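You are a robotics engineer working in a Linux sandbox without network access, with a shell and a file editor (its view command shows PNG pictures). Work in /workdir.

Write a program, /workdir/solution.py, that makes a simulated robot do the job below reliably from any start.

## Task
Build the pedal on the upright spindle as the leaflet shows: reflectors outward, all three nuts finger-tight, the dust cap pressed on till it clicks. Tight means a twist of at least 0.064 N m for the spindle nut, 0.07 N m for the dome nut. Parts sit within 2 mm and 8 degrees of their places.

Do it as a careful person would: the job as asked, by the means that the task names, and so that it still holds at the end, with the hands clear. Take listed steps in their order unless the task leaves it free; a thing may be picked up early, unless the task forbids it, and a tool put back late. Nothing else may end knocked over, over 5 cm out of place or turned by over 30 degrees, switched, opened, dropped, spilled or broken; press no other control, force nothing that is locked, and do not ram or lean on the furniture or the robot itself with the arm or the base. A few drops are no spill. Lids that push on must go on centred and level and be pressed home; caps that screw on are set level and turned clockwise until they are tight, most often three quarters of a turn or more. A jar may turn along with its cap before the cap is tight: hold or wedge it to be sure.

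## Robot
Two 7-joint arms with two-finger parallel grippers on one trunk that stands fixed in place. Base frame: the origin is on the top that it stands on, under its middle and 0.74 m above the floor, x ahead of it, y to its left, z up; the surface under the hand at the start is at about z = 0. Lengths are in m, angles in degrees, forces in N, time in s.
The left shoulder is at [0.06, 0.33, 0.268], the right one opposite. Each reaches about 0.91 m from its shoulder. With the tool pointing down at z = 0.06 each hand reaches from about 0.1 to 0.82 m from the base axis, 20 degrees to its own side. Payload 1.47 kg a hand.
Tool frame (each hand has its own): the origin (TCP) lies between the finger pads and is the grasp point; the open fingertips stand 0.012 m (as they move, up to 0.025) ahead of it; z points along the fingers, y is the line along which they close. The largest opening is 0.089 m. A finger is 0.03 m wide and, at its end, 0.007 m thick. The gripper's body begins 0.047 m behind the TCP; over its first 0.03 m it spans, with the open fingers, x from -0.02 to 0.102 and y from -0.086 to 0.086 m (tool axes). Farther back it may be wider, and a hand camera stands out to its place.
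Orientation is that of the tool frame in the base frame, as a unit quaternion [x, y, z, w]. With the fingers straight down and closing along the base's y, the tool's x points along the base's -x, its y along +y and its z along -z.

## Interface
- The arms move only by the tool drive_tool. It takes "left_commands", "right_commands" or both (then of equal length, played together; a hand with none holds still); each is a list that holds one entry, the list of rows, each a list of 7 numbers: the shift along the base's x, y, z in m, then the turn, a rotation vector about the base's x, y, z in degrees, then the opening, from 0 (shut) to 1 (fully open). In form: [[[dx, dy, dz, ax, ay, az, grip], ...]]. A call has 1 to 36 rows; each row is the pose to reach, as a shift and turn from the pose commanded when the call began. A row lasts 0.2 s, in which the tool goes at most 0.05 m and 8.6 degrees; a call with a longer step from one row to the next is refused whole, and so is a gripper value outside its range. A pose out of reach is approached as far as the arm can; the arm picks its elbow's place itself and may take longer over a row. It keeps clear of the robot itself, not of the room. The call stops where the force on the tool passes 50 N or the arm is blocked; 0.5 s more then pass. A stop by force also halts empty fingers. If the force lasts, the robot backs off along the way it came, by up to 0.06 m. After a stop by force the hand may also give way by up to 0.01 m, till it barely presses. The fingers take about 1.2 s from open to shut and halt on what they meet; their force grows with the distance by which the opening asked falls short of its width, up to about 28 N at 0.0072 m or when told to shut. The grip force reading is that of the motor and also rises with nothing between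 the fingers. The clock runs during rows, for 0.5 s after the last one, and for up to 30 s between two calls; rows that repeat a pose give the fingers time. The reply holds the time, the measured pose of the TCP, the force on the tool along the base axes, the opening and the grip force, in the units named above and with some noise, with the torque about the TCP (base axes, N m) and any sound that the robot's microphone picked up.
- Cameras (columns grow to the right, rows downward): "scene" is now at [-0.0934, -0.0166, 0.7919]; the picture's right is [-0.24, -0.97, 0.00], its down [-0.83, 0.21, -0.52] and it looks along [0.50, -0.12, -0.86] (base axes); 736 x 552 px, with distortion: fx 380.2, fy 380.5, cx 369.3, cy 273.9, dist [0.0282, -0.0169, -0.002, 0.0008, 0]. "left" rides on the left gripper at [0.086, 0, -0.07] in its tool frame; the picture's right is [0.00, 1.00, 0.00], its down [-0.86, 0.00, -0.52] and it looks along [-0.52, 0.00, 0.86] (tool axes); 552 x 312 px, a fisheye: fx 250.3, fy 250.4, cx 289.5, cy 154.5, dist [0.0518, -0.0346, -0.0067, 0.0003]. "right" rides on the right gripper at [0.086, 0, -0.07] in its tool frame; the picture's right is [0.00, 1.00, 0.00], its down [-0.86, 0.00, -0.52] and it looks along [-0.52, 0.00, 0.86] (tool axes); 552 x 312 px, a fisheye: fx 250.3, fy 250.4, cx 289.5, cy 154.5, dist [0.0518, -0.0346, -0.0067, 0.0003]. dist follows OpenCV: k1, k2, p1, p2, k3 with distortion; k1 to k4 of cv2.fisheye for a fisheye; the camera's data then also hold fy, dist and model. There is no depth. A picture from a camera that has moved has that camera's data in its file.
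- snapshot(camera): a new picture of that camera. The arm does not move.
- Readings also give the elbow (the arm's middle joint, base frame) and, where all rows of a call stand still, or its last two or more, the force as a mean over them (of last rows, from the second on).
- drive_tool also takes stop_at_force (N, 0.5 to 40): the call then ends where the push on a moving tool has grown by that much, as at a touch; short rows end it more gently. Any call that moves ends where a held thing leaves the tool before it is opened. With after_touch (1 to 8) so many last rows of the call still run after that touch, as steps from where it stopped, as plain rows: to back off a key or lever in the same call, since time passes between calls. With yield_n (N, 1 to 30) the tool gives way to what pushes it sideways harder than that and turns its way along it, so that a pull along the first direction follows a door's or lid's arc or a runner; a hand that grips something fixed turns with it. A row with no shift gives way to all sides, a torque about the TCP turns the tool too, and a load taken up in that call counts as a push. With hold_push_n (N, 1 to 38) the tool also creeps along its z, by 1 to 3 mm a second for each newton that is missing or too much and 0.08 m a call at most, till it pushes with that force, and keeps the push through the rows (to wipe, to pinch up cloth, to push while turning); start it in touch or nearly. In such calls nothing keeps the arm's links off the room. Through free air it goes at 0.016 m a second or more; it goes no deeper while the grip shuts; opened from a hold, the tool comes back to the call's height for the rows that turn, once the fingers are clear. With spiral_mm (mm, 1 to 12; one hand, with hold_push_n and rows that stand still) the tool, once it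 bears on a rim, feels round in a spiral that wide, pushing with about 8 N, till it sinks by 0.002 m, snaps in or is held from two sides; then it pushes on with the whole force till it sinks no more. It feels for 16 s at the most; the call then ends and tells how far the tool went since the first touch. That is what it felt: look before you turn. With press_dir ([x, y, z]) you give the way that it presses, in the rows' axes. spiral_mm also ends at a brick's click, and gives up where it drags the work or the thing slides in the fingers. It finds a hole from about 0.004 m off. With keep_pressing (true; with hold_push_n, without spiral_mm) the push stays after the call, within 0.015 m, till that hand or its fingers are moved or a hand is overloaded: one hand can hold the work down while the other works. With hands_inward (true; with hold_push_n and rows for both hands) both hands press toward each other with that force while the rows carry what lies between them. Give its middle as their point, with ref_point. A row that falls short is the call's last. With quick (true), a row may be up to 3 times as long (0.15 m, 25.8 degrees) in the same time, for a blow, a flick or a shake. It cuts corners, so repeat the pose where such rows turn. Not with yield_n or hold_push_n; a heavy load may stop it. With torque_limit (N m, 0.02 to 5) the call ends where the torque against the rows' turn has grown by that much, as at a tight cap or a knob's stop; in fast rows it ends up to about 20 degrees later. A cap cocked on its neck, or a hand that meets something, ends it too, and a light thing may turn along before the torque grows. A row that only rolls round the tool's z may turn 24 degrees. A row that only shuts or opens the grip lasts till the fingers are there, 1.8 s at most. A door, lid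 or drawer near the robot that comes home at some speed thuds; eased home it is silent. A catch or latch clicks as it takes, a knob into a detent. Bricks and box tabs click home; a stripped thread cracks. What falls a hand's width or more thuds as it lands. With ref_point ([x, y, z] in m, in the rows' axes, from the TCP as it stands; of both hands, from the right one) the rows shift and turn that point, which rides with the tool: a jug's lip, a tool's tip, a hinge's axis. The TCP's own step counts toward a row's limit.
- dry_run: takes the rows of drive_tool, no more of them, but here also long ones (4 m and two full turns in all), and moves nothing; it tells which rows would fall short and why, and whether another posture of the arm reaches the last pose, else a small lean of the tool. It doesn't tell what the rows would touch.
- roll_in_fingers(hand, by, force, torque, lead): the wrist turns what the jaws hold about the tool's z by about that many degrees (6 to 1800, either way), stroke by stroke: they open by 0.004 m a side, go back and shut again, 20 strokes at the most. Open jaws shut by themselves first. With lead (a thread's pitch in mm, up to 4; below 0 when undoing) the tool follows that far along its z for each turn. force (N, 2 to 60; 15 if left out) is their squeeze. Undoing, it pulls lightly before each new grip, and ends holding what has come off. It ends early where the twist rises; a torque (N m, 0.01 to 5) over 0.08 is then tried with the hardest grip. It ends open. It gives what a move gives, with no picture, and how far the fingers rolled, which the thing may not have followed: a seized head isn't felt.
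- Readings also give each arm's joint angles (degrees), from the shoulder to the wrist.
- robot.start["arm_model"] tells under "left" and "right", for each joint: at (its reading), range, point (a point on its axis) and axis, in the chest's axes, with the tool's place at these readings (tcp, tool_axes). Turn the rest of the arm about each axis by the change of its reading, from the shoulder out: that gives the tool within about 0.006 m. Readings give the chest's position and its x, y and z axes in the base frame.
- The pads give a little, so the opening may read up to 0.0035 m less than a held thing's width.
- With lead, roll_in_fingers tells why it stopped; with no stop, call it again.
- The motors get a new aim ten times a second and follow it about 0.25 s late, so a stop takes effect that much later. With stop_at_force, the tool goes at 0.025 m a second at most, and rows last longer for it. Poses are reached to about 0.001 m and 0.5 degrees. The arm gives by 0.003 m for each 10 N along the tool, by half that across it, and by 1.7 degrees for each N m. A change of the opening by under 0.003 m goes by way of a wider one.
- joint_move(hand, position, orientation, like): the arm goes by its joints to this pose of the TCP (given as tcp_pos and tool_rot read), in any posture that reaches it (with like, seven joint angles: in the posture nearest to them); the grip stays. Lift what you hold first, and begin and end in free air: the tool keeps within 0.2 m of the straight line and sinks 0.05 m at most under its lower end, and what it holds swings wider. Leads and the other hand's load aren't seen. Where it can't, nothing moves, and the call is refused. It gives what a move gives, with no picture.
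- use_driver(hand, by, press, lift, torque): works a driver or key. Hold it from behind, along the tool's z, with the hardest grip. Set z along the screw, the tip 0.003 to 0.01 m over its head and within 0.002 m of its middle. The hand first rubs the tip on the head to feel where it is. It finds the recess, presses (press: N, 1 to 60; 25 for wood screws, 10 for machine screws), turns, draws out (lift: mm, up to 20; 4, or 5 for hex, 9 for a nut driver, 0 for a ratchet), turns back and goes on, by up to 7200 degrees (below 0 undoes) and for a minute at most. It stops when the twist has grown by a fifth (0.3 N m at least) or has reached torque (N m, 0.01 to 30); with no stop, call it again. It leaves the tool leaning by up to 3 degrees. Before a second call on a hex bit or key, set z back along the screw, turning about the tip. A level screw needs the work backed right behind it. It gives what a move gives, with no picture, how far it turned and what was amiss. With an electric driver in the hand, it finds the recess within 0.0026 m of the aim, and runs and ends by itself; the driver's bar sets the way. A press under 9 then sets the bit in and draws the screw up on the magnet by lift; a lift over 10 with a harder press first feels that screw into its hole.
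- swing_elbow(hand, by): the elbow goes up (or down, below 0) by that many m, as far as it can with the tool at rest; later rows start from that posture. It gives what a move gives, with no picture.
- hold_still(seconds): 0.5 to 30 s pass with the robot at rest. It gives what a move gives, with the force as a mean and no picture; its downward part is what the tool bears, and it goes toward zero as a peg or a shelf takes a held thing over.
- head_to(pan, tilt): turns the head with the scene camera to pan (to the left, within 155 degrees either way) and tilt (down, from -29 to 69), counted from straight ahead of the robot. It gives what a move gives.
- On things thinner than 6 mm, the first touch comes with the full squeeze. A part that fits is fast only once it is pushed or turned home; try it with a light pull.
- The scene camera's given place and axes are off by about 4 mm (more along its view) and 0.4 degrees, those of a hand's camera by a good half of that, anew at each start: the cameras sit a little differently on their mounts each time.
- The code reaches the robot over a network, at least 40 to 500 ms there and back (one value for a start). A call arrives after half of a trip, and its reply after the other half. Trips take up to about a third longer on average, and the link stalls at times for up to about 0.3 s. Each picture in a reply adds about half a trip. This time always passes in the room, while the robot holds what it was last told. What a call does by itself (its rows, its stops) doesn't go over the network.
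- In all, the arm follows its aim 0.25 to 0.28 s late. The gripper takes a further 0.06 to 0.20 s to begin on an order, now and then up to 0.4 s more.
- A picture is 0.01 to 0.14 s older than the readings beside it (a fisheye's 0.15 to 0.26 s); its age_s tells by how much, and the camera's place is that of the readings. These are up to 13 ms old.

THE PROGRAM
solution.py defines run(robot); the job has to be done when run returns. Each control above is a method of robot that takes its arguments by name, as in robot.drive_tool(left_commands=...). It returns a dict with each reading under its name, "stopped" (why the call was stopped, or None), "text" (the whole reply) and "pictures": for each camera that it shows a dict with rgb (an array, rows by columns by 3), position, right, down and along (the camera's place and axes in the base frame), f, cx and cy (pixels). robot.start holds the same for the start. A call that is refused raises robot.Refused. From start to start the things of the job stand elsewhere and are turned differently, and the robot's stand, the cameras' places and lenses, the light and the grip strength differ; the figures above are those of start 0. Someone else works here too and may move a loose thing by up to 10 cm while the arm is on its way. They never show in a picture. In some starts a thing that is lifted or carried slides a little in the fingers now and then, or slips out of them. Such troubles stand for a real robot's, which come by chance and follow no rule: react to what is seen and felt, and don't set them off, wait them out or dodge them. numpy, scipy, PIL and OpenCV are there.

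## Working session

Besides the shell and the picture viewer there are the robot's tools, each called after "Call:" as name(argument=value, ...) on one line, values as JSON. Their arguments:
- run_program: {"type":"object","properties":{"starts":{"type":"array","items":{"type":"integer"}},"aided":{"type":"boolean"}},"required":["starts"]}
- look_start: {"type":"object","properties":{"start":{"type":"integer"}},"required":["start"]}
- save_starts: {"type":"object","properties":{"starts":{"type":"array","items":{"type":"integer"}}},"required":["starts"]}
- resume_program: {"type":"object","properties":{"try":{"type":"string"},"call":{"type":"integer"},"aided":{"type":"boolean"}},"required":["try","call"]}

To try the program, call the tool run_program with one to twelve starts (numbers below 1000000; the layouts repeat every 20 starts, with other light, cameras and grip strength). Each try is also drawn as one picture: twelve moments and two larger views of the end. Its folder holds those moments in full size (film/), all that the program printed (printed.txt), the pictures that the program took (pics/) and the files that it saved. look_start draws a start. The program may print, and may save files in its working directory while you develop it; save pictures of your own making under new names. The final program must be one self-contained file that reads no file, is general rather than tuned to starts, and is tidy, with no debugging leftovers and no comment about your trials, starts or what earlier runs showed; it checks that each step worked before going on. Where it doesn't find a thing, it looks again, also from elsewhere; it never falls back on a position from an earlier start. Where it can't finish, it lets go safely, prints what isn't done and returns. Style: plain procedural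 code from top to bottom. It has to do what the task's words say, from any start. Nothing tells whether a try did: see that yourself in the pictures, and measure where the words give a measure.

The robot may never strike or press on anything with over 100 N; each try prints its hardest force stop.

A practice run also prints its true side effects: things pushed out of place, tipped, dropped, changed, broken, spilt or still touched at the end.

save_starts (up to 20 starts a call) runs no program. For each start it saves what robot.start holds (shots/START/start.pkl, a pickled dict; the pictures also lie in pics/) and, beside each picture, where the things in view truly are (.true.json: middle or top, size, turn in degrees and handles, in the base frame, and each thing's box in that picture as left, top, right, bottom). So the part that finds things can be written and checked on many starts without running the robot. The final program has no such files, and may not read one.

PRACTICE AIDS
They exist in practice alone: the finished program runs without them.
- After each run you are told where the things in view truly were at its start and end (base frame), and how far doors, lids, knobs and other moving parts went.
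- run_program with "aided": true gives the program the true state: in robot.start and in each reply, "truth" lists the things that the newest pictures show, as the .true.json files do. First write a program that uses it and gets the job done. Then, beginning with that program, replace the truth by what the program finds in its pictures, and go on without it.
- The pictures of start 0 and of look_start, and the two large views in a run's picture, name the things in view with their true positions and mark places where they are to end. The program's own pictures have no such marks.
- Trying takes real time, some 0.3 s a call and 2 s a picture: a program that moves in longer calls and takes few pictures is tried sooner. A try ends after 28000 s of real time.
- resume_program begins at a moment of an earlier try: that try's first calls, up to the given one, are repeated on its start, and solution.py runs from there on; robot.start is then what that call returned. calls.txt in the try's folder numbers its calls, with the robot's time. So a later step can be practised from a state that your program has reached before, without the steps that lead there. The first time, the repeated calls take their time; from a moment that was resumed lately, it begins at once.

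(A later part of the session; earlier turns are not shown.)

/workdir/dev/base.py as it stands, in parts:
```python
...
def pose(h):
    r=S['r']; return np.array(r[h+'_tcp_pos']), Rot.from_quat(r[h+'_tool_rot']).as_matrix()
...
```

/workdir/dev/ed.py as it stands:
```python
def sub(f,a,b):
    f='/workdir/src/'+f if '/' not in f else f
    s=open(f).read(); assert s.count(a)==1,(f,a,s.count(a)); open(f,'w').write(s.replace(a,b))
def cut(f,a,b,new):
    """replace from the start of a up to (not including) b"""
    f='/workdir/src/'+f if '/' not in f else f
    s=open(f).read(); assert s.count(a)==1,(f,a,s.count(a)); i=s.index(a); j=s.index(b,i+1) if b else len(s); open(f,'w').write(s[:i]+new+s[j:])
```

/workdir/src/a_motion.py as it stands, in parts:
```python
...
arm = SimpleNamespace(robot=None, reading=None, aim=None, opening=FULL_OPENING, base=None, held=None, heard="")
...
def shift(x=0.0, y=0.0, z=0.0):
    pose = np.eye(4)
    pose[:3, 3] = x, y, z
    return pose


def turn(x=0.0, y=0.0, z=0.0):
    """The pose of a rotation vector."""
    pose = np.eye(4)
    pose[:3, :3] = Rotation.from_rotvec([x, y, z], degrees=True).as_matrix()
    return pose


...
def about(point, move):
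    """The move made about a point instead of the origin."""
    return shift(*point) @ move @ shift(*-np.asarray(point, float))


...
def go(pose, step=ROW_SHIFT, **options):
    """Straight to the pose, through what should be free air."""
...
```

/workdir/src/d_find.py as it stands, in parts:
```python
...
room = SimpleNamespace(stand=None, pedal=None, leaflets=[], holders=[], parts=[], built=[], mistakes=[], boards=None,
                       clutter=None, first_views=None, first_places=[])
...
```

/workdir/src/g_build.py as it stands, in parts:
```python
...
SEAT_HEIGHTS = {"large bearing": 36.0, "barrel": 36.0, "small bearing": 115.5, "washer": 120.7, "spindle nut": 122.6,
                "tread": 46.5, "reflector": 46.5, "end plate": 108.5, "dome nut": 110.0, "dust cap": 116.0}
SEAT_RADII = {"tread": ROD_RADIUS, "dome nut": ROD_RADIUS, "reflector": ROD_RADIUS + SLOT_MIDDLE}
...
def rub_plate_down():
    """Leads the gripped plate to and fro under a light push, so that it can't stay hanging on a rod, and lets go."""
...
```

```bash
cd /workdir && cat src/g_build.py | sed -n 330,600p; cat dev/log.py; cat dev/exp.py
```

```text
        drive([shift(z=2) @ arm.aim, shift(*0.5 * miss + 2 * UP) @ arm.aim])
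        feel_down(5, 2.5, 0.4)
    too_high = measured()[2, 3] - tip_length(gap()) - foot_of_held()[2] - 1
    if too_high > 1:
        arm.held = None
        drive([arm.aim] + [shift(z=-too_high) @ arm.aim] * 3, [gap() + 4] * 3 + [0])
    tighten_spindle_nut()


def mend_spindle_nut(part):
    take_hold(part.kind, shift(*room.stand[:2, 3] - part.pose[:2, 3]) @ part.pose)
    tighten_spindle_nut()


def tighten_spindle_nut():
    arm.held = None
    for _ in range(6):
        arm.reading = ask("roll_in_fingers", hand="right", by=1800, lead=1.25, force=15, torque=NUT_TORQUE)
        arm.aim, arm.opening = measured(), gap()
        if arm.reading["stopped"] or gap() < 18:
            break
    if "torque asked for" not in (arm.reading["stopped"] or "") or gap() < 18:
        raise Trouble("the spindle nut didn't come tight")
    rise(30, 10)


def built_part(shape, like=None):
    """The built part of that shape; of a pair, the one on the same side as the other part."""
    return next(part for part in room.built if part.kind.shape is shape and (not like or part.seat[0, 3] * like.seat[0, 3] > 0))


def rod_tip(part):
    return room.pedal @ shift(z=ROD_TOP - part.seat[2, 3]) @ part.seat


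def fit_tread(part):
    fetch(part.kind, place=shift(z=CARRY_HEIGHT - ROD_TOP) @ upright(rod_tip(part)))
    yaw = enter(lambda: rod_tip(part), [0], built_part(BARREL), force=3)
    slide_down(part.seat[2, 3])
    if foot_of_held()[2] > part.seat[2, 3] + 1.2:
        find_way_in(apply(room.pedal @ part.seat, UP * FLANGE_LIP), yaw, 1.4, 4, (0, -2.5, 2.5, -5, 5), 10)
    leave_on()


def is_askew(part):
    return part.kind.shape is TREAD and abs(part.turned) > 4


def mend_tread(part):
    """A tread that has turned a little stands on a lip of the flange."""
    if part.raised < 2 * FLANGE_LIP or is_askew(part):
        turn_by(part.kind, part.pose, -part.turned)
    if part.raised > 1:
        push_home(part)


def check_tread(tread):
    """Squares a built tread if it has turned on its rod."""
    for _ in range(3):
        if not see_seat(tread, 3) or not is_askew(tread):
            return
        turn_by(tread.kind, tread.pose, -tread.turned)
    see_seat(tread, 3)


def fit_reflector(part):
    tread = built_part(TREAD, part)
    check_tread(tread)
    held = fetch(part.kind)
    if held.in_hand[2, 2] > 0:
        held.in_hand = held.in_hand @ inverse(held.rest.pose) @ turn(z=180) @ held.rest.pose
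    by_its_edges = held.grip.width > 3
    enter(lambda: tread.pose @ shift(SLOT_MIDDLE, 0, TREAD_LENGTH), ACROSS, tread,
          twists=(0, 1.5, 0, -1.5) if by_its_edges else (0,))
    slide_fingers_to(ROD_TOP + 1.5)
    leave_on()


def fit_end_plate(part):
    for tread in [other for other in room.built if other.kind.shape is TREAD]:
        check_tread(tread)
    fetch(part.kind)
    enter(lambda: room.pedal @ shift(z=TUBE_TOP), ACROSS, built_part(BARREL), depth=4.5, force=3, twists=(0, 0.8, -0.8))
    slide_down(part.seat[2, 3])
    rub_plate_down()


def mend_end_plate(part):
    take_hold(part.kind, part.pose)
    go(about(part.pose[:3, 3], turn(z=-part.turned)) @ arm.aim)
    rub_plate_down()
    if part.raised > 4:
        push_home(part)


def rub_plate_down():
    """Leads the gripped plate to and fro under a light push, so that it can't stay hanging on a rod, and lets go."""
    along, across = room.pedal[:2, :2].T
    phases = np.radians(np.arange(0, 1081, 36))
    moves = [shift(*0.8 * np.sin(4 * phase / 3) * along + 1.8 * np.sin(phase) * across) for phase in phases]
    drive([arm.aim] * 4 + [move @ arm.aim for move in moves], hold_push_n=6, press_dir=[0, 0, -1])
    leave_on()


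def stroke_for(seat):
    """The hand's yaw in the middle of a stroke, and the nut's offset in the fingers that keeps them off the barrel."""
    place = room.pedal @ seat
    outward = bearing(place[:3, 0])
    return min([(outward, 8), (outward + 180, -8)], key=lambda way: abs(wrist_roll_at(hand_pose(place[:3, 3], way[0]))))


def on_dome_nut(foot, yaw, offset):
    """The hand's pose with the nut between its fingertips."""
    return hand_pose(foot + UP * (2.5 + tip_length(12)), yaw) @ shift(-offset)


def fit_dome_nut(part):
    """One that comes tight after too few turns bears on a plate that isn't quite down."""
    middle, offset = stroke_for(part.seat)
    start = middle + 60 - bearing(rod_tip(part)[:3, 0]) - hand_yaw(inverse(fetch(part.kind, offset).in_hand))
    enter(lambda: rod_tip(part), [start], built_part(END_PLATE), gauged=True, depth=1.3, force=2.5, tries=20)
    if tighten_dome_nut(foot_of_held(), middle, offset) < DOME_NUT_TURNS and see_seat(part):
        mend_dome_nut(part)


def mend_dome_nut(part):
    if part.raised < 3:
        take_hold(KINDS["end plate"], room.pedal @ seat_of("end plate"))
        rub_plate_down()
    middle, offset = stroke_for(part.seat)
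    if lower_to(on_dome_nut(part.pose[:3, 3], middle + 60, offset), 17):
        raise Trouble("a finger met something beside the dome nut")
    set_opening(0)
    tighten_dome_nut(part.pose[:3, 3].copy(), middle, offset)


def tighten_dome_nut(foot, middle, offset):
    """Turns the gripped nut by a third of a turn a stroke, till it has withstood the torque twice running.

    Returns the number of turns.
    """
    arm.held, stops, turns = None, 0, 0.0
    for stroke in range(32):
        step = 4 if stops else 8
        sweep = [about(foot, turn(z=-angle)) @ arm.aim for angle in range(step, 121, step)]
        stop = drive(sweep, torque_limit=NUT_TORQUE, **({"hold_push_n": 2} if stroke < 3 else {}))
        if gap() < 9:
            raise Dropped("the fingers lost the dome nut")
        stops = stops + 1 if "torque grew" in (stop or "") else 0
        turned = wrap(middle + 60 - hand_yaw(measured()))
        turns += turned / 360
        if stops > 1 and turned < 45:
            set_opening(16)
            rise(40, 10)
            return turns
        foot[2] = max(foot[2] - 0.8 * turned / 360, SEAT_HEIGHTS["dome nut"] + 0.5)
        back = between_yaws(middle + 60 - turned, middle + 60)
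        poses = [arm.aim] + [on_dome_nut(foot, yaw, offset) for yaw in [*back, back[-1], back[-1]]]
        drive(poses, [16] * (len(poses) - 1) + [0])
    raise Trouble("the dome nut didn't come tight")


def between_yaws(start, end):
    return np.linspace(start, end, int(abs(end - start) / 8) + 2)[1:]


def turn_to_square():
    return wrap(bearing(room.stand[:3, 1]) - bearing(room.pedal[:3, 0]), 180)


def square_pedal():
    """Turns the pedal back along the stand; it follows the nuts a little as they come tight."""
    plate = built_part(END_PLATE)
    for _ in range(3):
        if abs(turn_to_square()) > 3:
            turn_by(plate.kind, room.pedal @ plate.seat, turn_to_square())
            see_seat(plate)
    if abs(turn_to_square()) > 6:
        raise Trouble("the pedal doesn't stay square to the stand")


def fit_dust_cap(part):
    square_pedal()
    across = -hand_yaw(inverse(fetch(part.kind).in_hand))
    yaw = carry_over(room.pedal, [across, across + 180])
    come_over(apply(room.stand, UP * SPINDLE_TOP), yaw)
    arm.heard = ""
    slide_down(TUBE_TOP + 1)
    find_way_in(apply(room.stand, UP * TUBE_TOP), yaw, 1.2, 4)
    leave_on()
    mend_dust_cap(part)


def is_latched():
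    """Whether the cap has clicked home since it last popped loose."""
    return arm.heard.rfind("snap") > arm.heard.rfind("pop")


def mend_dust_cap(part):
    for force in (14, 20, 28, 36):
        if push_down(part, force) < SEATED and is_latched():
            return
    raise Trouble("the dust cap didn't click home")


STEPS = [("large bearing", 0, fit_large_bearing, mend_large_bearing), ("barrel", 0, fit_barrel, mend_barrel),
         ("small bearing", 0, fit_small_bearing, mend_small_bearing), ("washer", 0, fit_washer, push_home),
         ("spindle nut", 0, fit_spindle_nut, mend_spindle_nut),
         ("tread", 0, fit_tread, mend_tread), ("tread", 1, fit_tread, mend_tread),
         ("reflector", 0, fit_reflector, push_home), ("reflector", 1, fit_reflector, push_home),
         ("end plate", 0, fit_end_plate, mend_end_plate),
         ("dome nut", 0, fit_dome_nut, mend_dome_nut), ("dome nut", 1, fit_dome_nut, mend_dome_nut),
         ("dust cap", 0, fit_dust_cap, mend_dust_cap)]


def carry_out(name, side, fit_it, mend):
    """Fits a part and checks it at its seat; mends or repeats what has gone wrong."""
    part = SimpleNamespace(kind=KINDS[name], seat=seat_of(name, side))
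    action, mended = fit_it, 0
    for _ in range(7):
        trouble = None
        try:
            if not room.built:
                clear_round_spindle()
            action(part)
        except Trouble as why:
            print(f"Trying again: {why}.")
            trouble = why
            free_hand()
            if action is fit_it and not isinstance(why, Missing) and persist(is_on_table, part.kind, SURE):
                continue
        mended += not trouble and action is mend
        is_on = persist(see_seat, part) or persist(see_seat, part, 4)
        if not is_on and (trouble or persist(is_on_table, part.kind)):
            if isinstance(trouble, Missing):
                raise trouble
            action = fit_it
        elif not trouble and (mended > 1 or part.raised < SEATED + 0.6 * mended and not is_askew(part)):
            room.built.append(part)
            return
        else:
            action = mend
    raise Trouble(f"the {name} could not be fitted")


def park_left_hand():
    start = measured("left")
    poses = between(start, hand_pose([250, 450, 350], 30))
    arm.reading = ask("drive_tool", left_commands=[rows_for(start, poses, [FULL_OPENING] * len(poses))])


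def run(robot):
    arm.robot, arm.reading, arm.held = robot, robot.start, None
    arm.aim, arm.opening = measured(), FULL_OPENING
    arm.base = np.array(robot.start["arm_model"]["right"]["point"][0]) * 1000
    try:
        park_left_hand()
        survey()
        for step in STEPS:
            carry_out(*step)
        persist(square_pedal)
        if not is_latched():
            persist(mend_dust_cap, room.built[-1])
        print("The pedal is built.")
    except Trouble as why:
        left = ", ".join(name for name, *_ in STEPS[len(room.built):]) or "the last check"
        print(f"Not done: {left}, because {why}.")
        if room.stand is not None:
            free_hand()
    ease_off(max(5.0, FREE_HEIGHT - arm.aim[2, 3]))


# ======================================================== DEV LOGGING
import pickle, time, copy, traceback, os
np.set_printoptions(linewidth=220, suppress=True, precision=1)
D = SimpleNamespace(stack=[], n=0, truth=[], t0=time.time(), tone=0, cap=3600, low=0.4)
TN={'end plate':'pedal end plate','barrel':'pedal barrel','tread':'rubber tread','reflector':'amber reflector','washer':'brass washer'}
_print=print
LOG=open('log.txt','w')
def P(*a): _print('%6.1f'%arm.reading['time_s'], ' '*len(D.stack), *a, file=LOG, flush=True)
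def print(*a): P('PRINT',*a); _print('%.0f'%arm.reading['time_s'],*a,flush=True)
def tru(name, near):
    c=[t for t in D.truth if t['name']==TN.get(name,name)]
    if not c: return ''
    t=min(c,key=lambda t:np.linalg.norm(np.array(t['centre'])*1000-near))
    return 'true-bel %s yaw %s tilt %s'%(np.round(np.array(t['centre'])*1000-near,1),t['yaw'],t['tilt'])
def mid(shape,pose): return apply(pose,(shape.corners.min(0)+shape.corners.max(0))/2)
def heldinfo():
    h=arm.held
    if not h: return ''
    p=measured()@h.in_hand
    return 'foot %s %s'%(p[:3,3],tru(h.kind.name,mid(h.kind.shape,p)))
class Spy:
    def __init__(s,r): s.r=r; s.start=r.start; s.Refused=r.Refused
    def __getattr__(s,n):
        def f(**k):
            if time.time()-D.t0>D.cap: raise SystemError('dev time cap')
            r=getattr(s.r,n)(**k)
            if r.get('truth'): D.truth=r['truth']
            if n=='snapshot': D.pic=r['pictures']['right']
            elif n=='dry_run':
                if 'right hand would fall short' in r: P('   dry:',r['right hand would fall short'][:130])
            else:
                extra={a:b for a,b in r.items() if not a.startswith(('left','right','chest','head','text','time','truth','pict','stopped','arm_model','stops','hardest'))}
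                if r['right_elbow'][2]<D.low-0.01: D.low=r['right_elbow'][2]; P('  ELBOW',r['right_elbow'],r['right_joint angles'],r['right_tcp_pos'])
                for a in extra:
                    if 'leant' in a or 'struck' in a: print(a,r['right_elbow'],r['right_tcp_pos']); P(r['right_joint angles'])
                opts={a:b for a,b in k.items() if not a.endswith('commands') and a not in('hand','press_dir')}
                if r['stopped'] or extra or 'hold_push_n' in k or n!='drive_tool' or getattr(D,'verbose',0):
                    old=arm.reading; before=measured()[:3,3]; arm.reading=r
                    P('  >',n if n!='drive_tool' else '',opts,(r['stopped'] or '').replace('(right hand): the force on the tool changed','force').replace('stopped in ','')[:(13 if 'force on the tool changed' in (r['stopped'] or '') else 90)],extra or '','z %.1f'%measured()[2,3],'side',(measured()[:3,3]-before)[:2],'F',r['right_ft_force'],'T',r['right_wrist_torque'],'gap %.1f'%gap(),heldinfo())
                    arm.reading=old
            return r
        return f
def plain(p): return dict(kind=p.kind.name,rest=[r is getattr(p,'rest',p.kind.rests[0]) for r in p.kind.rests].index(True),**{k:getattr(p,k) for k in('pose','seat','in_hand','gap') if hasattr(p,k)},point=p.grip.point if hasattr(p,'grip') else None)
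def wrapf(name,after=None,show=True):
    f=globals()[name]
    def g(*a,**k):
        if show: P(name,*[x for x in a if isinstance(x,(str,int,float))])
        D.stack.append(name)
        try: r=f(*a,**k)
        except Trouble as e: P('TROUBLE',e) if not getattr(e,'said',0) else 0; e.said=1; raise
        finally: D.stack.pop()
        if after: after(r,*a,**k)
        return r
    g.__name__=name
    globals()[name]=g
def after_look(v):
    pickle.dump(dict(pic=D.pic,tool=v.tool,gap=v.opening,stack=list(D.stack),mount=camera.mount,offset=camera.offset,level=0.0,table=camera.table_colour,truth=D.truth,time=arm.reading['time_s'],
        held=plain(arm.held) if arm.held else None,parts=[plain(p) for p in room.parts],built=[plain(p) for p in room.built],stand=room.stand,pedal=room.pedal,leaflets=room.leaflets,holders=[(o.kind.name,p) for s,p,o in room.holders]),open('view%03d.pkl'%D.n,'wb'))
    D.n+=1
wrapf('look',after_look,False)
def restno(p): return ['','L','L2'][[r is p.rest for r in p.kind.rests].index(True)]
def after_survey(r):
    P('mount',camera.mount[:3,3],'offset',camera.offset,'stand',room.stand[:3,3],'yaw %.1f'%bearing(room.stand[:3,0]),'leaflets',len(room.leaflets),'real %d cpu %d'%(time.time()-D.t0,time.process_time()))
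    P('; '.join('%s %d %d %.2f %s'%(p.kind.name,*middle_of(p)[:2],p.match,restno(p)) for p in room.parts))
    pickle.dump((room.boards,room.clutter),open('maps%03d.pkl'%D.n,'wb'))
wrapf('survey',after_survey)
wrapf('take_stock',after_survey)
_drive=drive
def drive(poses,openings=None,**k):
    was=arm.opening; r=_drive(poses,openings,**k)
    if openings and openings[-1]==0 and was>0 and 'pick' in D.stack: P('  shut gap %.1f'%gap(),'z %.1f'%measured()[2,3],r or '',arm.reading['right_gripper_force'])
    return r
wrapf('look_closely',lambda r,p:P(' close',p.kind.name,'views',D.n-(len(r) if r else 3),'n',len(r or ()),'NOT THERE' if not r else '',middle_of(p),'yaw %.0f'%bearing(p.pose[:3,0]),restno(p),'tilt %.0f'%np.degrees(np.arccos(min(1,(p.pose@inverse(p.rest.pose))[2,2]))),'match %.2f'%p.match,tru(p.kind.name,middle_of(p))),False)
wrapf('best_grip',lambda g,*a:P(' grip',None if g is None else 'yaw %.0f lean %.0f point %s roll %.0f clear %s'%(hand_yaw(g.pose),hand_lean(g.pose),g.point,wrist_roll_at(g.pose),clearances(obstacles(a[0]),apply(g.pose,load_points(g.width+FINGER_ROOM))))),False)
wrapf('pick',lambda r,*a:P(' picked gap %.1f'%gap(),'lean',turn_between(a[0].rest.pose,turn(z=-bearing((a[0].pose@inverse(a[0].rest.pose))[:3,0]))@a[0].pose)[:2],heldinfo()),False)
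_ts=tone_shown
def tone_shown(*a): D.tone=_ts(*a); return D.tone
wrapf('see_seat',lambda r,p,count=2:P(' seat view',D.n-count,p.kind.name,'THERE' if r else 'ABSENT','pedal %.1f'%bearing(room.pedal[:3,0]),apply(room.pedal,[0,0,119])[:2]-room.stand[:2,3],'match %.2f tone %.2f raised %.1f turned %.1f off'%(getattr(p,'match',0),D.tone,p.raised,getattr(p,'turned',0)),(inverse(room.pedal@p.seat)@p.pose)[:2,3],tru(p.kind.name,mid(p.kind.shape,p.pose))),False)
_sh=see_held
def see_held(v):
    old=arm.held.in_hand; m=_sh(v); new=arm.held.in_hand
    P('  held view',D.n-1,'%.2f'%m,'d',new[:3,3]-old[:3,3],'rot',turn_between(old,new),heldinfo()); return m
wrapf('find_way_in',lambda r,p,*a,**k:P(' in',foot_of_held()-p,heldinfo()),False)
wrapf('slide_down',lambda r,*a,**k:P(' slid',heldinfo()),False)
wrapf('note_hanging_lower',lambda r,by:P(' hangs lower by %.1f'%by),False)
wrapf('push_down',lambda r,*a:P(' pushed %.1f'%r))
for n in ('search','put_down','drag','square_pedal','turn_by','shake_barrel','free_hand','clear_round_spindle'): wrapf(n)
for n in [n for n in globals() if n.startswith(('fit_','mend_'))]: wrapf(n)
STEPS=[(a,c,globals()[f.__name__],globals()[m.__name__]) for a,c,f,m in STEPS]
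_drive2=drive
def drive(poses,openings=None,**k):
    r=_drive2(poses,openings,**k)
    if 'torque_limit' in k:
        D.strokes=getattr(D,'strokes',0)+1
        if r or D.strokes%8==0:
            T=arm.reading['right_wrist_torque'];F=arm.reading['right_ft_force']; g=gap(); axis=apply(measured(),[0,0,20])
            if D.truth: look()
            P('  stroke',D.strokes,'F',F,'T',T,'gap %.1f'%g,tru('dome nut',axis),'| barrel',tru('barrel',apply(room.pedal,[0,0,77.7])))
    return r
_run=run
def run(robot):
    try: _run(Spy(robot))
    except Exception: print(traceback.format_exc()[-900:])
    print('END real %d cpu %d elbow %.2f'%(time.time()-D.t0,time.process_time(),D.low))

def hang(part, k):
    take_hold(part.kind, room.pedal @ part.seat)
    a = arm.aim; c = room.stand[:3, 3]; s = (-1) ** k
    up = shift(z=4) @ a; tw = shift(*room.pedal[:3, 1] * 1.0 * (k % 3 - 1)) @ about(c, turn(z=5 * s)) @ up
    go(up, 1); drive(between(up, tw, 1, 1)); go(shift(z=-1.2) @ arm.aim, 1); leave_on(); see_seat(part)
    print('hung %.1f' % part.raised)
_fit_nut = fit_dome_nut
_done = []
def exp_nut(part):
    plate = built_part(END_PLATE)
    if not _done:
        _done.append(1)
        k0 = int(abs(room.stand[1, 3]) / 50 + room.stand[0, 3] / 50)
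        print('first %.1f' % plate.raised)
        for k in range(k0, k0 + 3):
            hang(plate, k)
            if plate.raised > 1.4:
                mend_end_plate(plate); see_seat(plate); print('mended %.1f' % plate.raised)
        for k in range(k0 + 3, k0 + 6):
            if plate.raised < 1.4: hang(plate, k)
    _fit_nut(part)
STEPS[:] = [s for s in STEPS if s[0] in ("large bearing", "barrel", "small bearing", "tread", "end plate")] + [("dome nut", 0, exp_nut, mend_dome_nut)]
is_latched = lambda: True
_tn = tighten_dome_nut
def tighten_dome_nut(*a):
    r = _tn(*a); print('turns %.2f' % r); return r
```

```bash
cd /workdir && export OMP_NUM_THREADS=1 OPENBLAS_NUM_THREADS=1 && python3 - <<'E'
exec(open('/workdir/dev/ed.py').read())
sub('g_build.py','"end plate": 108.5','"end plate": 108.0')
sub('g_build.py','''    go(about(part.pose[:3, 3], turn(z=-part.turned)) @ arm.aim)
    rub_plate_down()
''','''    go(shift(*room.stand[:2, 3] - part.pose[:2, 3]) @ about(part.pose[:3, 3], turn(z=-part.turned)) @ arm.aim)
    rub_plate_down(2.4)
''')
sub('g_build.py','def rub_plate_down():','def rub_plate_down(reach=1.8):')
sub('g_build.py','+ 1.8 * np.sin(phase) * across','+ reach * np.sin(phase) * across')
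E
cat src/a_motion.py src/b_camera.py
```

```text
"""Builds the block pedal on its spindle with the right hand and that hand's camera.

Lengths are in mm and angles in degrees; they are converted where the robot is called.
A pose is a 4 x 4 matrix in the base frame.
"""
from contextlib import suppress
from functools import lru_cache
from itertools import islice, product
from types import SimpleNamespace

import cv2
import numpy as np
from scipy import ndimage
from scipy.spatial import ConvexHull
from scipy.spatial.transform import Rotation

FULL_OPENING = 89.0
ROW_SHIFT, ROW_TURN, ROW_ROLL, MAX_ROWS = 45.0, 8.3, 22.0, 36
UP = np.array([0.0, 0.0, 1.0])
FREE_HEIGHT = 300.0
SHOULDER_HEIGHT, WRIST_BEHIND, WRIST_ASIDE, TIGHTEST_FOLD = 268.0, 246.6, 76.0, 134.0

FELL_SHORT = "the hand fell short"

# aim and opening are what the hand was last told; held is the part that it carries.
arm = SimpleNamespace(robot=None, reading=None, aim=None, opening=FULL_OPENING, base=None, held=None, heard="")


class Trouble(Exception):
    """A step did not work."""


class Dropped(Trouble):
    """The held part has left the fingers."""


class NoWayIn(Trouble):
    """The held part doesn't go onto or into its place."""


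class Missing(Trouble):
    """A thing is nowhere to be seen."""


# ---------------------------------------------------------------- poses

def shift(x=0.0, y=0.0, z=0.0):
    pose = np.eye(4)
    pose[:3, 3] = x, y, z
    return pose


def turn(x=0.0, y=0.0, z=0.0):
    """The pose of a rotation vector."""
    pose = np.eye(4)
    pose[:3, :3] = Rotation.from_rotvec([x, y, z], degrees=True).as_matrix()
    return pose


def apply(pose, points):
    return np.asarray(points, float) @ pose[:3, :3].T + pose[:3, 3]


def inverse(pose):
    return np.linalg.inv(pose)


def wrap(angle, period=360.0):
    return (angle + period / 2) % period - period / 2


def bearing(vector):
    return np.degrees(np.arctan2(vector[1], vector[0]))


def heading(angle):
    return np.array([np.cos(np.radians(angle)), np.sin(np.radians(angle)), 0.0])


def turn_between(start, end):
    return Rotation.from_matrix(end[:3, :3] @ start[:3, :3].T).as_rotvec(degrees=True)


def hand_pose(point, yaw, lean=0.0):
    """Fingers down with the camera looking along yaw; a lean points the fingers against that way."""
    return shift(*point) @ turn(z=yaw) @ turn(y=180 + lean)


def hand_yaw(pose):
    return bearing(pose[:3, 1]) - 90


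def hand_lean(pose):
    return np.degrees(np.arctan2(-pose[:3, 2] @ heading(hand_yaw(pose)), -pose[2, 2]))


def about(point, move):
    """The move made about a point instead of the origin."""
    return shift(*point) @ move @ shift(*-np.asarray(point, float))


# ---------------------------------------------------------------- moving the hand

def ask(control, **arguments):
    """Calls one of the robot's controls and notes what the microphone heard."""
    try:
        reply = getattr(arm.robot, control)(**arguments)
    except arm.robot.Refused as why:
        raise Trouble(f"the robot refused a call ({why})") from why
    arm.heard += reply.get("heard") or ""
    return reply


def measured(hand="right"):
    pose = shift(*np.array(arm.reading[hand + "_tcp_pos"]) * 1000)
    pose[:3, :3] = Rotation.from_quat(arm.reading[hand + "_tool_rot"]).as_matrix()
    return pose


def gap():
    return arm.reading["right_opening"] * 1000


def between(start, end, step=ROW_SHIFT, angle=ROW_TURN):
    """Poses along the straight way from start to end."""
    way, spin = end[:3, 3] - start[:3, 3], turn_between(start, end)
    count = int(max(1, np.ceil(np.linalg.norm(way) / step), np.ceil(np.linalg.norm(spin) / angle)))
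    poses = []
    for part in np.arange(1, count + 1) / count:
        pose = turn(*spin * part) @ start
        pose[:3, 3] = start[:3, 3] + way * part
        poses.append(pose)
    return poses


def through(start, poses):
    """The poses, with more between those that are too far apart for one row."""
    return [pose for ends in zip([start] + poses, poses) for pose in between(*ends)]


def rows_for(start, poses, openings):
    """The robot's rows for the poses; their rotation vectors grow on past half a turn."""
    rows, spin = [], np.zeros(3)
    for pose, opening in zip(poses, openings):
        short = turn_between(start, pose)
        long = short * (1 - 360 / max(np.linalg.norm(short), 1e-6))
        spin = long if np.linalg.norm(spin) > 90 and long @ spin > 0 else short
        rows.append([*(pose - start)[:3, 3] / 1000, *spin, np.clip(opening / FULL_OPENING, 0, 1)])
    return np.array(rows).tolist()


def check_grip():
    part = arm.held
    if part and (gap() < max(part.gap - 2.5, 0.4 * part.gap, part.grip.opening + 0.8)
                 or "left the tool" in (arm.reading["stopped"] or "")):
        arm.held = None
        raise Dropped(f"the {part.kind.name} slipped out of the fingers")


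def nearest_on(path, pose):
    """The pose, moved onto the nearest point of a path of poses."""
    points = np.array([step[:3, 3] for step in path])
    ways = np.diff(points, axis=0)
    parts = (((pose[:3, 3] - points[:-1]) * ways).sum(1) / ((ways ** 2).sum(1) + 1e-9)).clip(0, 1)
    misses = points[:-1] + ways * parts[:, None] - pose[:3, 3]
    miss = min(misses, key=np.linalg.norm)
    return shift(*miss) @ pose if np.linalg.norm(miss) < 2.5 else pose


def drive(poses, openings=None, **options):
    """Plays the poses, one a row; returns why it stopped, or None."""
    openings = [arm.opening] * len(poses) if openings is None else openings
    first = 0
    while first < len(poses):
        last = first + 1
        while (last < min(len(poses), first + MAX_ROWS)
               and np.linalg.norm(turn_between(arm.aim, poses[last])) < 170):
            last += 1
        path = [arm.aim] + poses[first:last]
        rows = rows_for(arm.aim, path[1:], openings[first:last])
        arm.reading = ask("drive_tool", right_commands=[rows], **options)
        arm.aim, arm.opening, first = path[-1], openings[last - 1], last
        now, stop = measured(), arm.reading["stopped"]
        miss = now[:3, 3] - arm.aim[:3, 3]
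        if "hold_push_n" in options:
            arm.aim = shift(z=miss[2]) @ arm.aim if not stop else now
        elif stop:
            arm.aim = nearest_on(path, now)
        elif np.linalg.norm(miss) > 6 or np.linalg.norm(turn_between(now, arm.aim)) > 3:
            arm.aim, stop = now, FELL_SHORT
        elif not options and np.linalg.norm((path[-1] - path[0])[:3, 3]) > 5:
            # The joints move in small steps, so a small miss tells only a little about where the aim truly is.
            trust = np.where(np.abs(miss) > 1.8, 0.8, 0.2)
            arm.aim = shift(*trust * miss) @ turn(*0.3 * turn_between(arm.aim, now)) @ arm.aim
        check_grip()
        if stop:
            return stop
    return None


def go(pose, step=ROW_SHIFT, **options):
    """Straight to the pose, through what should be free air."""
    stop = drive(between(arm.aim, pose, step), **options)
    if stop == FELL_SHORT and np.linalg.norm(arm.reading["right_ft_force"]) < 5:
        stop = drive(between(arm.aim, pose, step), **options)
    if stop:
        raise Trouble(stop)


def rise(height, step=ROW_SHIFT):
    go(shift(z=height) @ arm.aim, step)


def set_opening(opening):
    return drive([arm.aim], [opening])


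def settle(goal, point, tolerance):
    """Goes to the goal and nudges the aim until a point of the tool frame is truly over or under its place there."""
    go(goal, 20)
    for _ in range(12):
        miss = (apply(goal, point) - apply(measured(), point)) * [1, 1, 0]
        if np.linalg.norm(miss) < tolerance:
            break
        go(shift(*0.7 * miss) @ arm.aim)


def feel_down(depth, force=4.0, step=4.0):
    """Lowers the hand by at most that depth; tells whether it touched something."""
    return drive(between(arm.aim, shift(z=-depth) @ arm.aim, step), stop_at_force=force) is not None


def press(force, rows):
    """Pushes down with that force, as far as it goes."""
    drive([arm.aim] * rows, hold_push_n=force, press_dir=[0, 0, -1])


def ease_off(height):
    """Rises after a push, which leaves the aim deeper than the hand."""
    drive([shift(z=z) @ arm.aim for z in [*np.arange(1.5, min(height, 9), 1.5), *np.arange(9, height, 10), height]])


def unwind():
    """Takes the hand far from everything, where the arm goes into its usual posture by its joints; returns the way back."""
    low, outward = arm.aim, bearing(arm.aim[:3, 3] - arm.base)
    above = shift(z=max(0.0, FREE_HEIGHT - low[2, 3])) @ low
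    go(above)
    go(shift(*arm.base + 330 * heading(outward) + 400 * UP - low[:3, 3]) @ low)
    usual = [outward, -15, 0, 120, 0, 70, arm.reading["right_joint angles"][6]]
    with suppress(Trouble):
        arm.reading = ask("joint_move", hand="right", position=(arm.aim[:3, 3] / 1000).tolist(),
                          orientation=Rotation.from_matrix(arm.aim[:3, :3]).as_quat().tolist(), like=list(map(float, usual)))
    return [above, low]


def tidy_posture():
    """Brings the elbow back over the arm and unwinds the shoulder; both stray as the hand moves about."""
    elbow = np.array(arm.reading["right_elbow"]) * 1000 - arm.base
    if abs(arm.reading["right_joint angles"][2]) > 80:
        for pose in unwind():
            go(pose)
    elif abs(elbow @ heading(bearing(arm.aim[:3, 3] - arm.base) + 90)) > 120:
        with suppress(Trouble):
            arm.reading = ask("swing_elbow", hand="right", by=0.3)


def straighten_up():
    """Gets the arm out of a posture from which it finds no way on."""
    unwind()
    go(hand_pose(arm.aim[:3, 3], hand_yaw(arm.aim)))
    unwind()


def overfold(pose):
    """How much nearer to the shoulder the wrist would be than the elbow allows, which then swings out and down."""
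    shoulder = (arm.base + SHOULDER_HEIGHT * UP - pose[:3, 3]) @ pose[:3, :3]
    return max(0.0, TIGHTEST_FOLD - np.hypot(np.hypot(*shoulder[:2]) - WRIST_ASIDE, shoulder[2] + WRIST_BEHIND))


def wrist_roll_at(pose):
    """The last joint's reading to be expected there, within half a turn of its middle."""
    now = measured()
    swing = wrap(bearing(pose[:3, 3] - arm.base) - bearing(now[:3, 3] - arm.base))
    return wrap(arm.reading["right_joint angles"][6] + swing - hand_yaw(pose) + hand_yaw(now))


def way_across(start, end, other_way=False):
    """Poses from start to end that keep off the arm's own base and within the wrist's range.

    Near the ends of that range, the wrist may get there by turning the other way round.
    """
    ends = [pose[:3, 3] - arm.base for pose in (start, end)]
    swing = wrap(bearing(ends[1]) - bearing(ends[0]))
    roll = wrist_roll_at(end)
    spin = swing - roll + wrist_roll_at(start) + other_way * np.copysign(360, roll)
    leans = hand_lean(start), hand_lean(end)
    radii = [np.hypot(*point[:2]) for point in ends]
    length = np.linalg.norm([np.radians(swing) * max(radii), radii[1] - radii[0], ends[1][2] - ends[0][2]])
    count = int(max(1, np.ceil(length / 40), np.ceil(np.hypot(spin, leans[1] - leans[0]) / 8)))
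    poses = []
    for part in np.arange(1, count) / count:
        point = heading(bearing(ends[0]) + swing * part) * (radii[0] + (radii[1] - radii[0]) * part)
        point[2] = ends[0][2] + (ends[1][2] - ends[0][2]) * part
        poses.append(hand_pose(arm.base + point, hand_yaw(start) + spin * part,
                               leans[0] + (leans[1] - leans[0]) * part))
    return through(start, poses + [end])


# ---------------------------------------------------------------- the hand's shape

def tip_length(opening):
    """How far the fingertips stand ahead of the TCP."""
    return 25.0 - (opening - 18.0) ** 2 / 390


def hand_boxes(opening):
    """Boxes (x range, y range, z range) round the fingers, knuckles, body, camera and wrist, in the tool frame."""
    half, tip = opening / 2, tip_length(opening)
    boxes = []
    for side in (-1, 1):
        boxes += [((-16, 16), (side * half, side * (half + 7)), (tip - 40, tip)),
                  ((-8, 8), (side * half, side * (half + 14)), (tip - 40, tip - 13)),
                  ((-18, 18), (side * half, side * (half + 26)), (tip - 52, tip - 34)),
                  ((-18, 18), (side * half, side * (half * 0.65 + 58)), (-60, tip - 52))]
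    return boxes + [((-21, 38), (-52, 52), (-77, -47)), ((-38, 38), (-52, 52), (-150, -77)),
                    ((38, 102), (-22, 22), (-110, -55)), ((-62, -38), (-30, 30), (-130, -85)),
                    ((-55, 55), (-55, 55), (-300, -150))]


def box_points(box, step):
    """Points on a box's faces."""
    axes = [np.linspace(low, high, int(abs(high - low) / step) + 2) for low, high in box]
    points = np.stack(np.meshgrid(*axes), -1).reshape(-1, 3)
    return points[np.isclose(points[..., None], box).any((1, 2))]


@lru_cache
def hand_points(opening):
    """Points all over the hand; those behind the fingers stand out a little, to be safe."""
    boxes = hand_boxes(opening)
    fingers = [box_points(box, 4) for box in boxes if box[2][1] > -5]
    return np.vstack(fingers + [box_points(box, 8) + 4 * UP for box in boxes if box[2][1] <= -5])


# ---------------------------------------------------------------- the hand's camera

# mount and offset correct the camera's given place, in its own frame and in the base frame.
camera = SimpleNamespace(mount=np.eye(4), offset=np.zeros(3), table_colour=None)


def make_view(picture, tool, opening):
    """A picture with its camera's place as given, and the pose and opening of the hand that took it."""
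    pose = shift(*np.array(picture["position"]) * 1000 - camera.offset)
    axes = np.array([picture["right"], picture["down"], picture["along"]]).T
    pose[:3, :3] = Rotation.from_matrix(axes).as_matrix()
    view = SimpleNamespace(rgb=picture["rgb"], pose=pose, tool=tool, opening=opening, dist=picture["dist"],
                           focal=np.array([picture["f"], picture["fy"]]),
                           centre=np.array([picture["cx"], picture["cy"]]))
    develop(view)
    return view


def develop(view):
    view.open_sight = open_sight(view)
    view.colour = colour_against_table(view)
    view.light = light_and_tint(view)
    view.grain = edge_directions(view)


def look():
    """A view from where the hand is, once it has come to rest."""
    drive([arm.aim])
    return make_view(ask("snapshot", camera="right")["pictures"]["right"], measured(), gap())


def eye(view):
    return (view.pose @ camera.mount)[:3, 3]


def project(view, points):
    """Where points of the base frame appear in the fisheye picture."""
    pose = view.pose @ camera.mount
    local = (points - pose[:3, 3]) @ pose[:3, :3]
    off_axis = np.maximum(np.hypot(local[..., 0], local[..., 1]), 1e-9)
    angle = np.minimum(np.arctan2(off_axis, local[..., 2]), 1.3)
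    k, square = view.dist, angle * angle
    radius = angle * (1 + square * (k[0] + square * (k[1] + square * (k[2] + square * k[3]))))
    return local[..., :2] * (radius / off_axis)[..., None] * view.focal + view.centre


def sample(image, pixels, method=cv2.INTER_LINEAR):
    """The image's values at an array of pixels of any shape; zero outside of it."""
    count = pixels.size // 2
    padded = np.zeros((count // 256 + 1, 256, 2), np.float32)
    padded.reshape(-1, 2)[:count] = pixels.reshape(-1, 2)
    values = cv2.remap(image, padded, None, method).reshape(-1, *image.shape[2:])
    return values[:count].reshape(*pixels.shape[:-1], *image.shape[2:])


def open_sight(view):
    """1 for the pixels that show the room, 0 for the lens's rim and the fingers."""
    mask = np.zeros(view.rgb.shape[:2], np.uint8)
    cv2.circle(mask, tuple(map(int, view.centre)), int(view.focal[0] * 1.06), 1, -1)
    mask[:2] = mask[-2:] = mask[:, :2] = mask[:, -2:] = 0
    fingers = np.zeros_like(mask)
    for box in hand_boxes(view.opening)[:8]:
        outline = cv2.convexHull(np.round(project(view, apply(view.tool, box_points(box, 12)))).astype(np.int32))
        cv2.fillConvexPoly(fingers, outline, 1)
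    margin = 3 if camera.mount[:3, 3].any() else 17
    return (mask * (1 - cv2.dilate(fingers, np.ones((margin, margin), np.uint8)))).astype(np.float32)


def colour_against_table(view):
    """Lightness, warmth and greenness of each pixel, as logarithms that are zero on the bare table."""
    red, green, blue = np.log(cv2.GaussianBlur(np.float32(view.rgb), (0, 0), 0.6) + 4).transpose(2, 0, 1)
    colour = np.stack([green, red - blue, green - (red + blue) / 2], -1)
    lit = colour[(view.open_sight > 0) & (green > 4.3)]
    if camera.table_colour is None:
        return colour
    table = lit[np.abs(lit[:, 1] - camera.table_colour[1]) < 0.05]
    lightness = np.median(table[:, 0]) if len(table) > 5000 else camera.table_colour[0]
    return colour - np.float32([lightness, *camera.table_colour[1:]])


def learn_table_colour(views):
    """The commonest colour at table height is the table's."""
    spots = plane((100, -600), (450, 100), 5, 0)
    seen = np.vstack([sample(view.colour, project(view, spots))[sample(view.open_sight, project(view, spots)) > 0.99]
                      for view in views])
    counts, edges = np.histogram(seen[:, 1], np.arange(-0.5, 1.5, 0.02))
    commonest = edges[np.argmax(ndimage.gaussian_filter1d(counts, 1))] + 0.01
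    camera.table_colour = np.median(seen[np.abs(seen[:, 1] - commonest) < 0.05], axis=0)
    for view in views:
        develop(view)


def light_and_tint(view):
    """Linear brightness, and two tints that are zero on the table whether it is lit or shaded."""
    red, green, blue = ((np.float32(view.rgb) / 150) ** 2.2).transpose(2, 0, 1)
    warmth = 0.25 if camera.table_colour is None else camera.table_colour[1]
    red, blue = red * np.exp(-1.1 * warmth), blue * np.exp(1.1 * warmth)
    channels = [(red + 2 * green + blue) / 4, 1.3 * (red - blue), green - (red + blue) / 2]
    return cv2.GaussianBlur(np.stack(channels, -1).astype(np.float32), (0, 0), 0.5)


def edge_directions(view):
    """The direction of the edge at each pixel as a doubled angle, of length 1 on a clear edge."""
    smooth = cv2.GaussianBlur(view.light, (0, 0), 0.6)
    gain = 68 / (smooth[..., :1] + 0.02) ** 0.55
    across, down = (cv2.Sobel(smooth, cv2.CV_32F, *order) / 8 * gain for order in ((1, 0), (0, 1)))
    doubled = np.stack([(across ** 2 - down ** 2).sum(-1), (2 * across * down).sum(-1)], -1)
    strength = (across ** 2 + down ** 2).sum(-1, keepdims=True)
    rivals = cv2.GaussianBlur(strength, (0, 0), 1.5)[..., None]
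    return 1.5 * doubled / (strength + rivals + 12) * view.open_sight[..., None]


def plane(low, high, step, z):
    xs, ys = np.arange(low[0], high[0], step), np.arange(low[1], high[1], step)
    return np.stack(np.broadcast_arrays(xs[:, None], ys[None, :], float(z)), -1)
```

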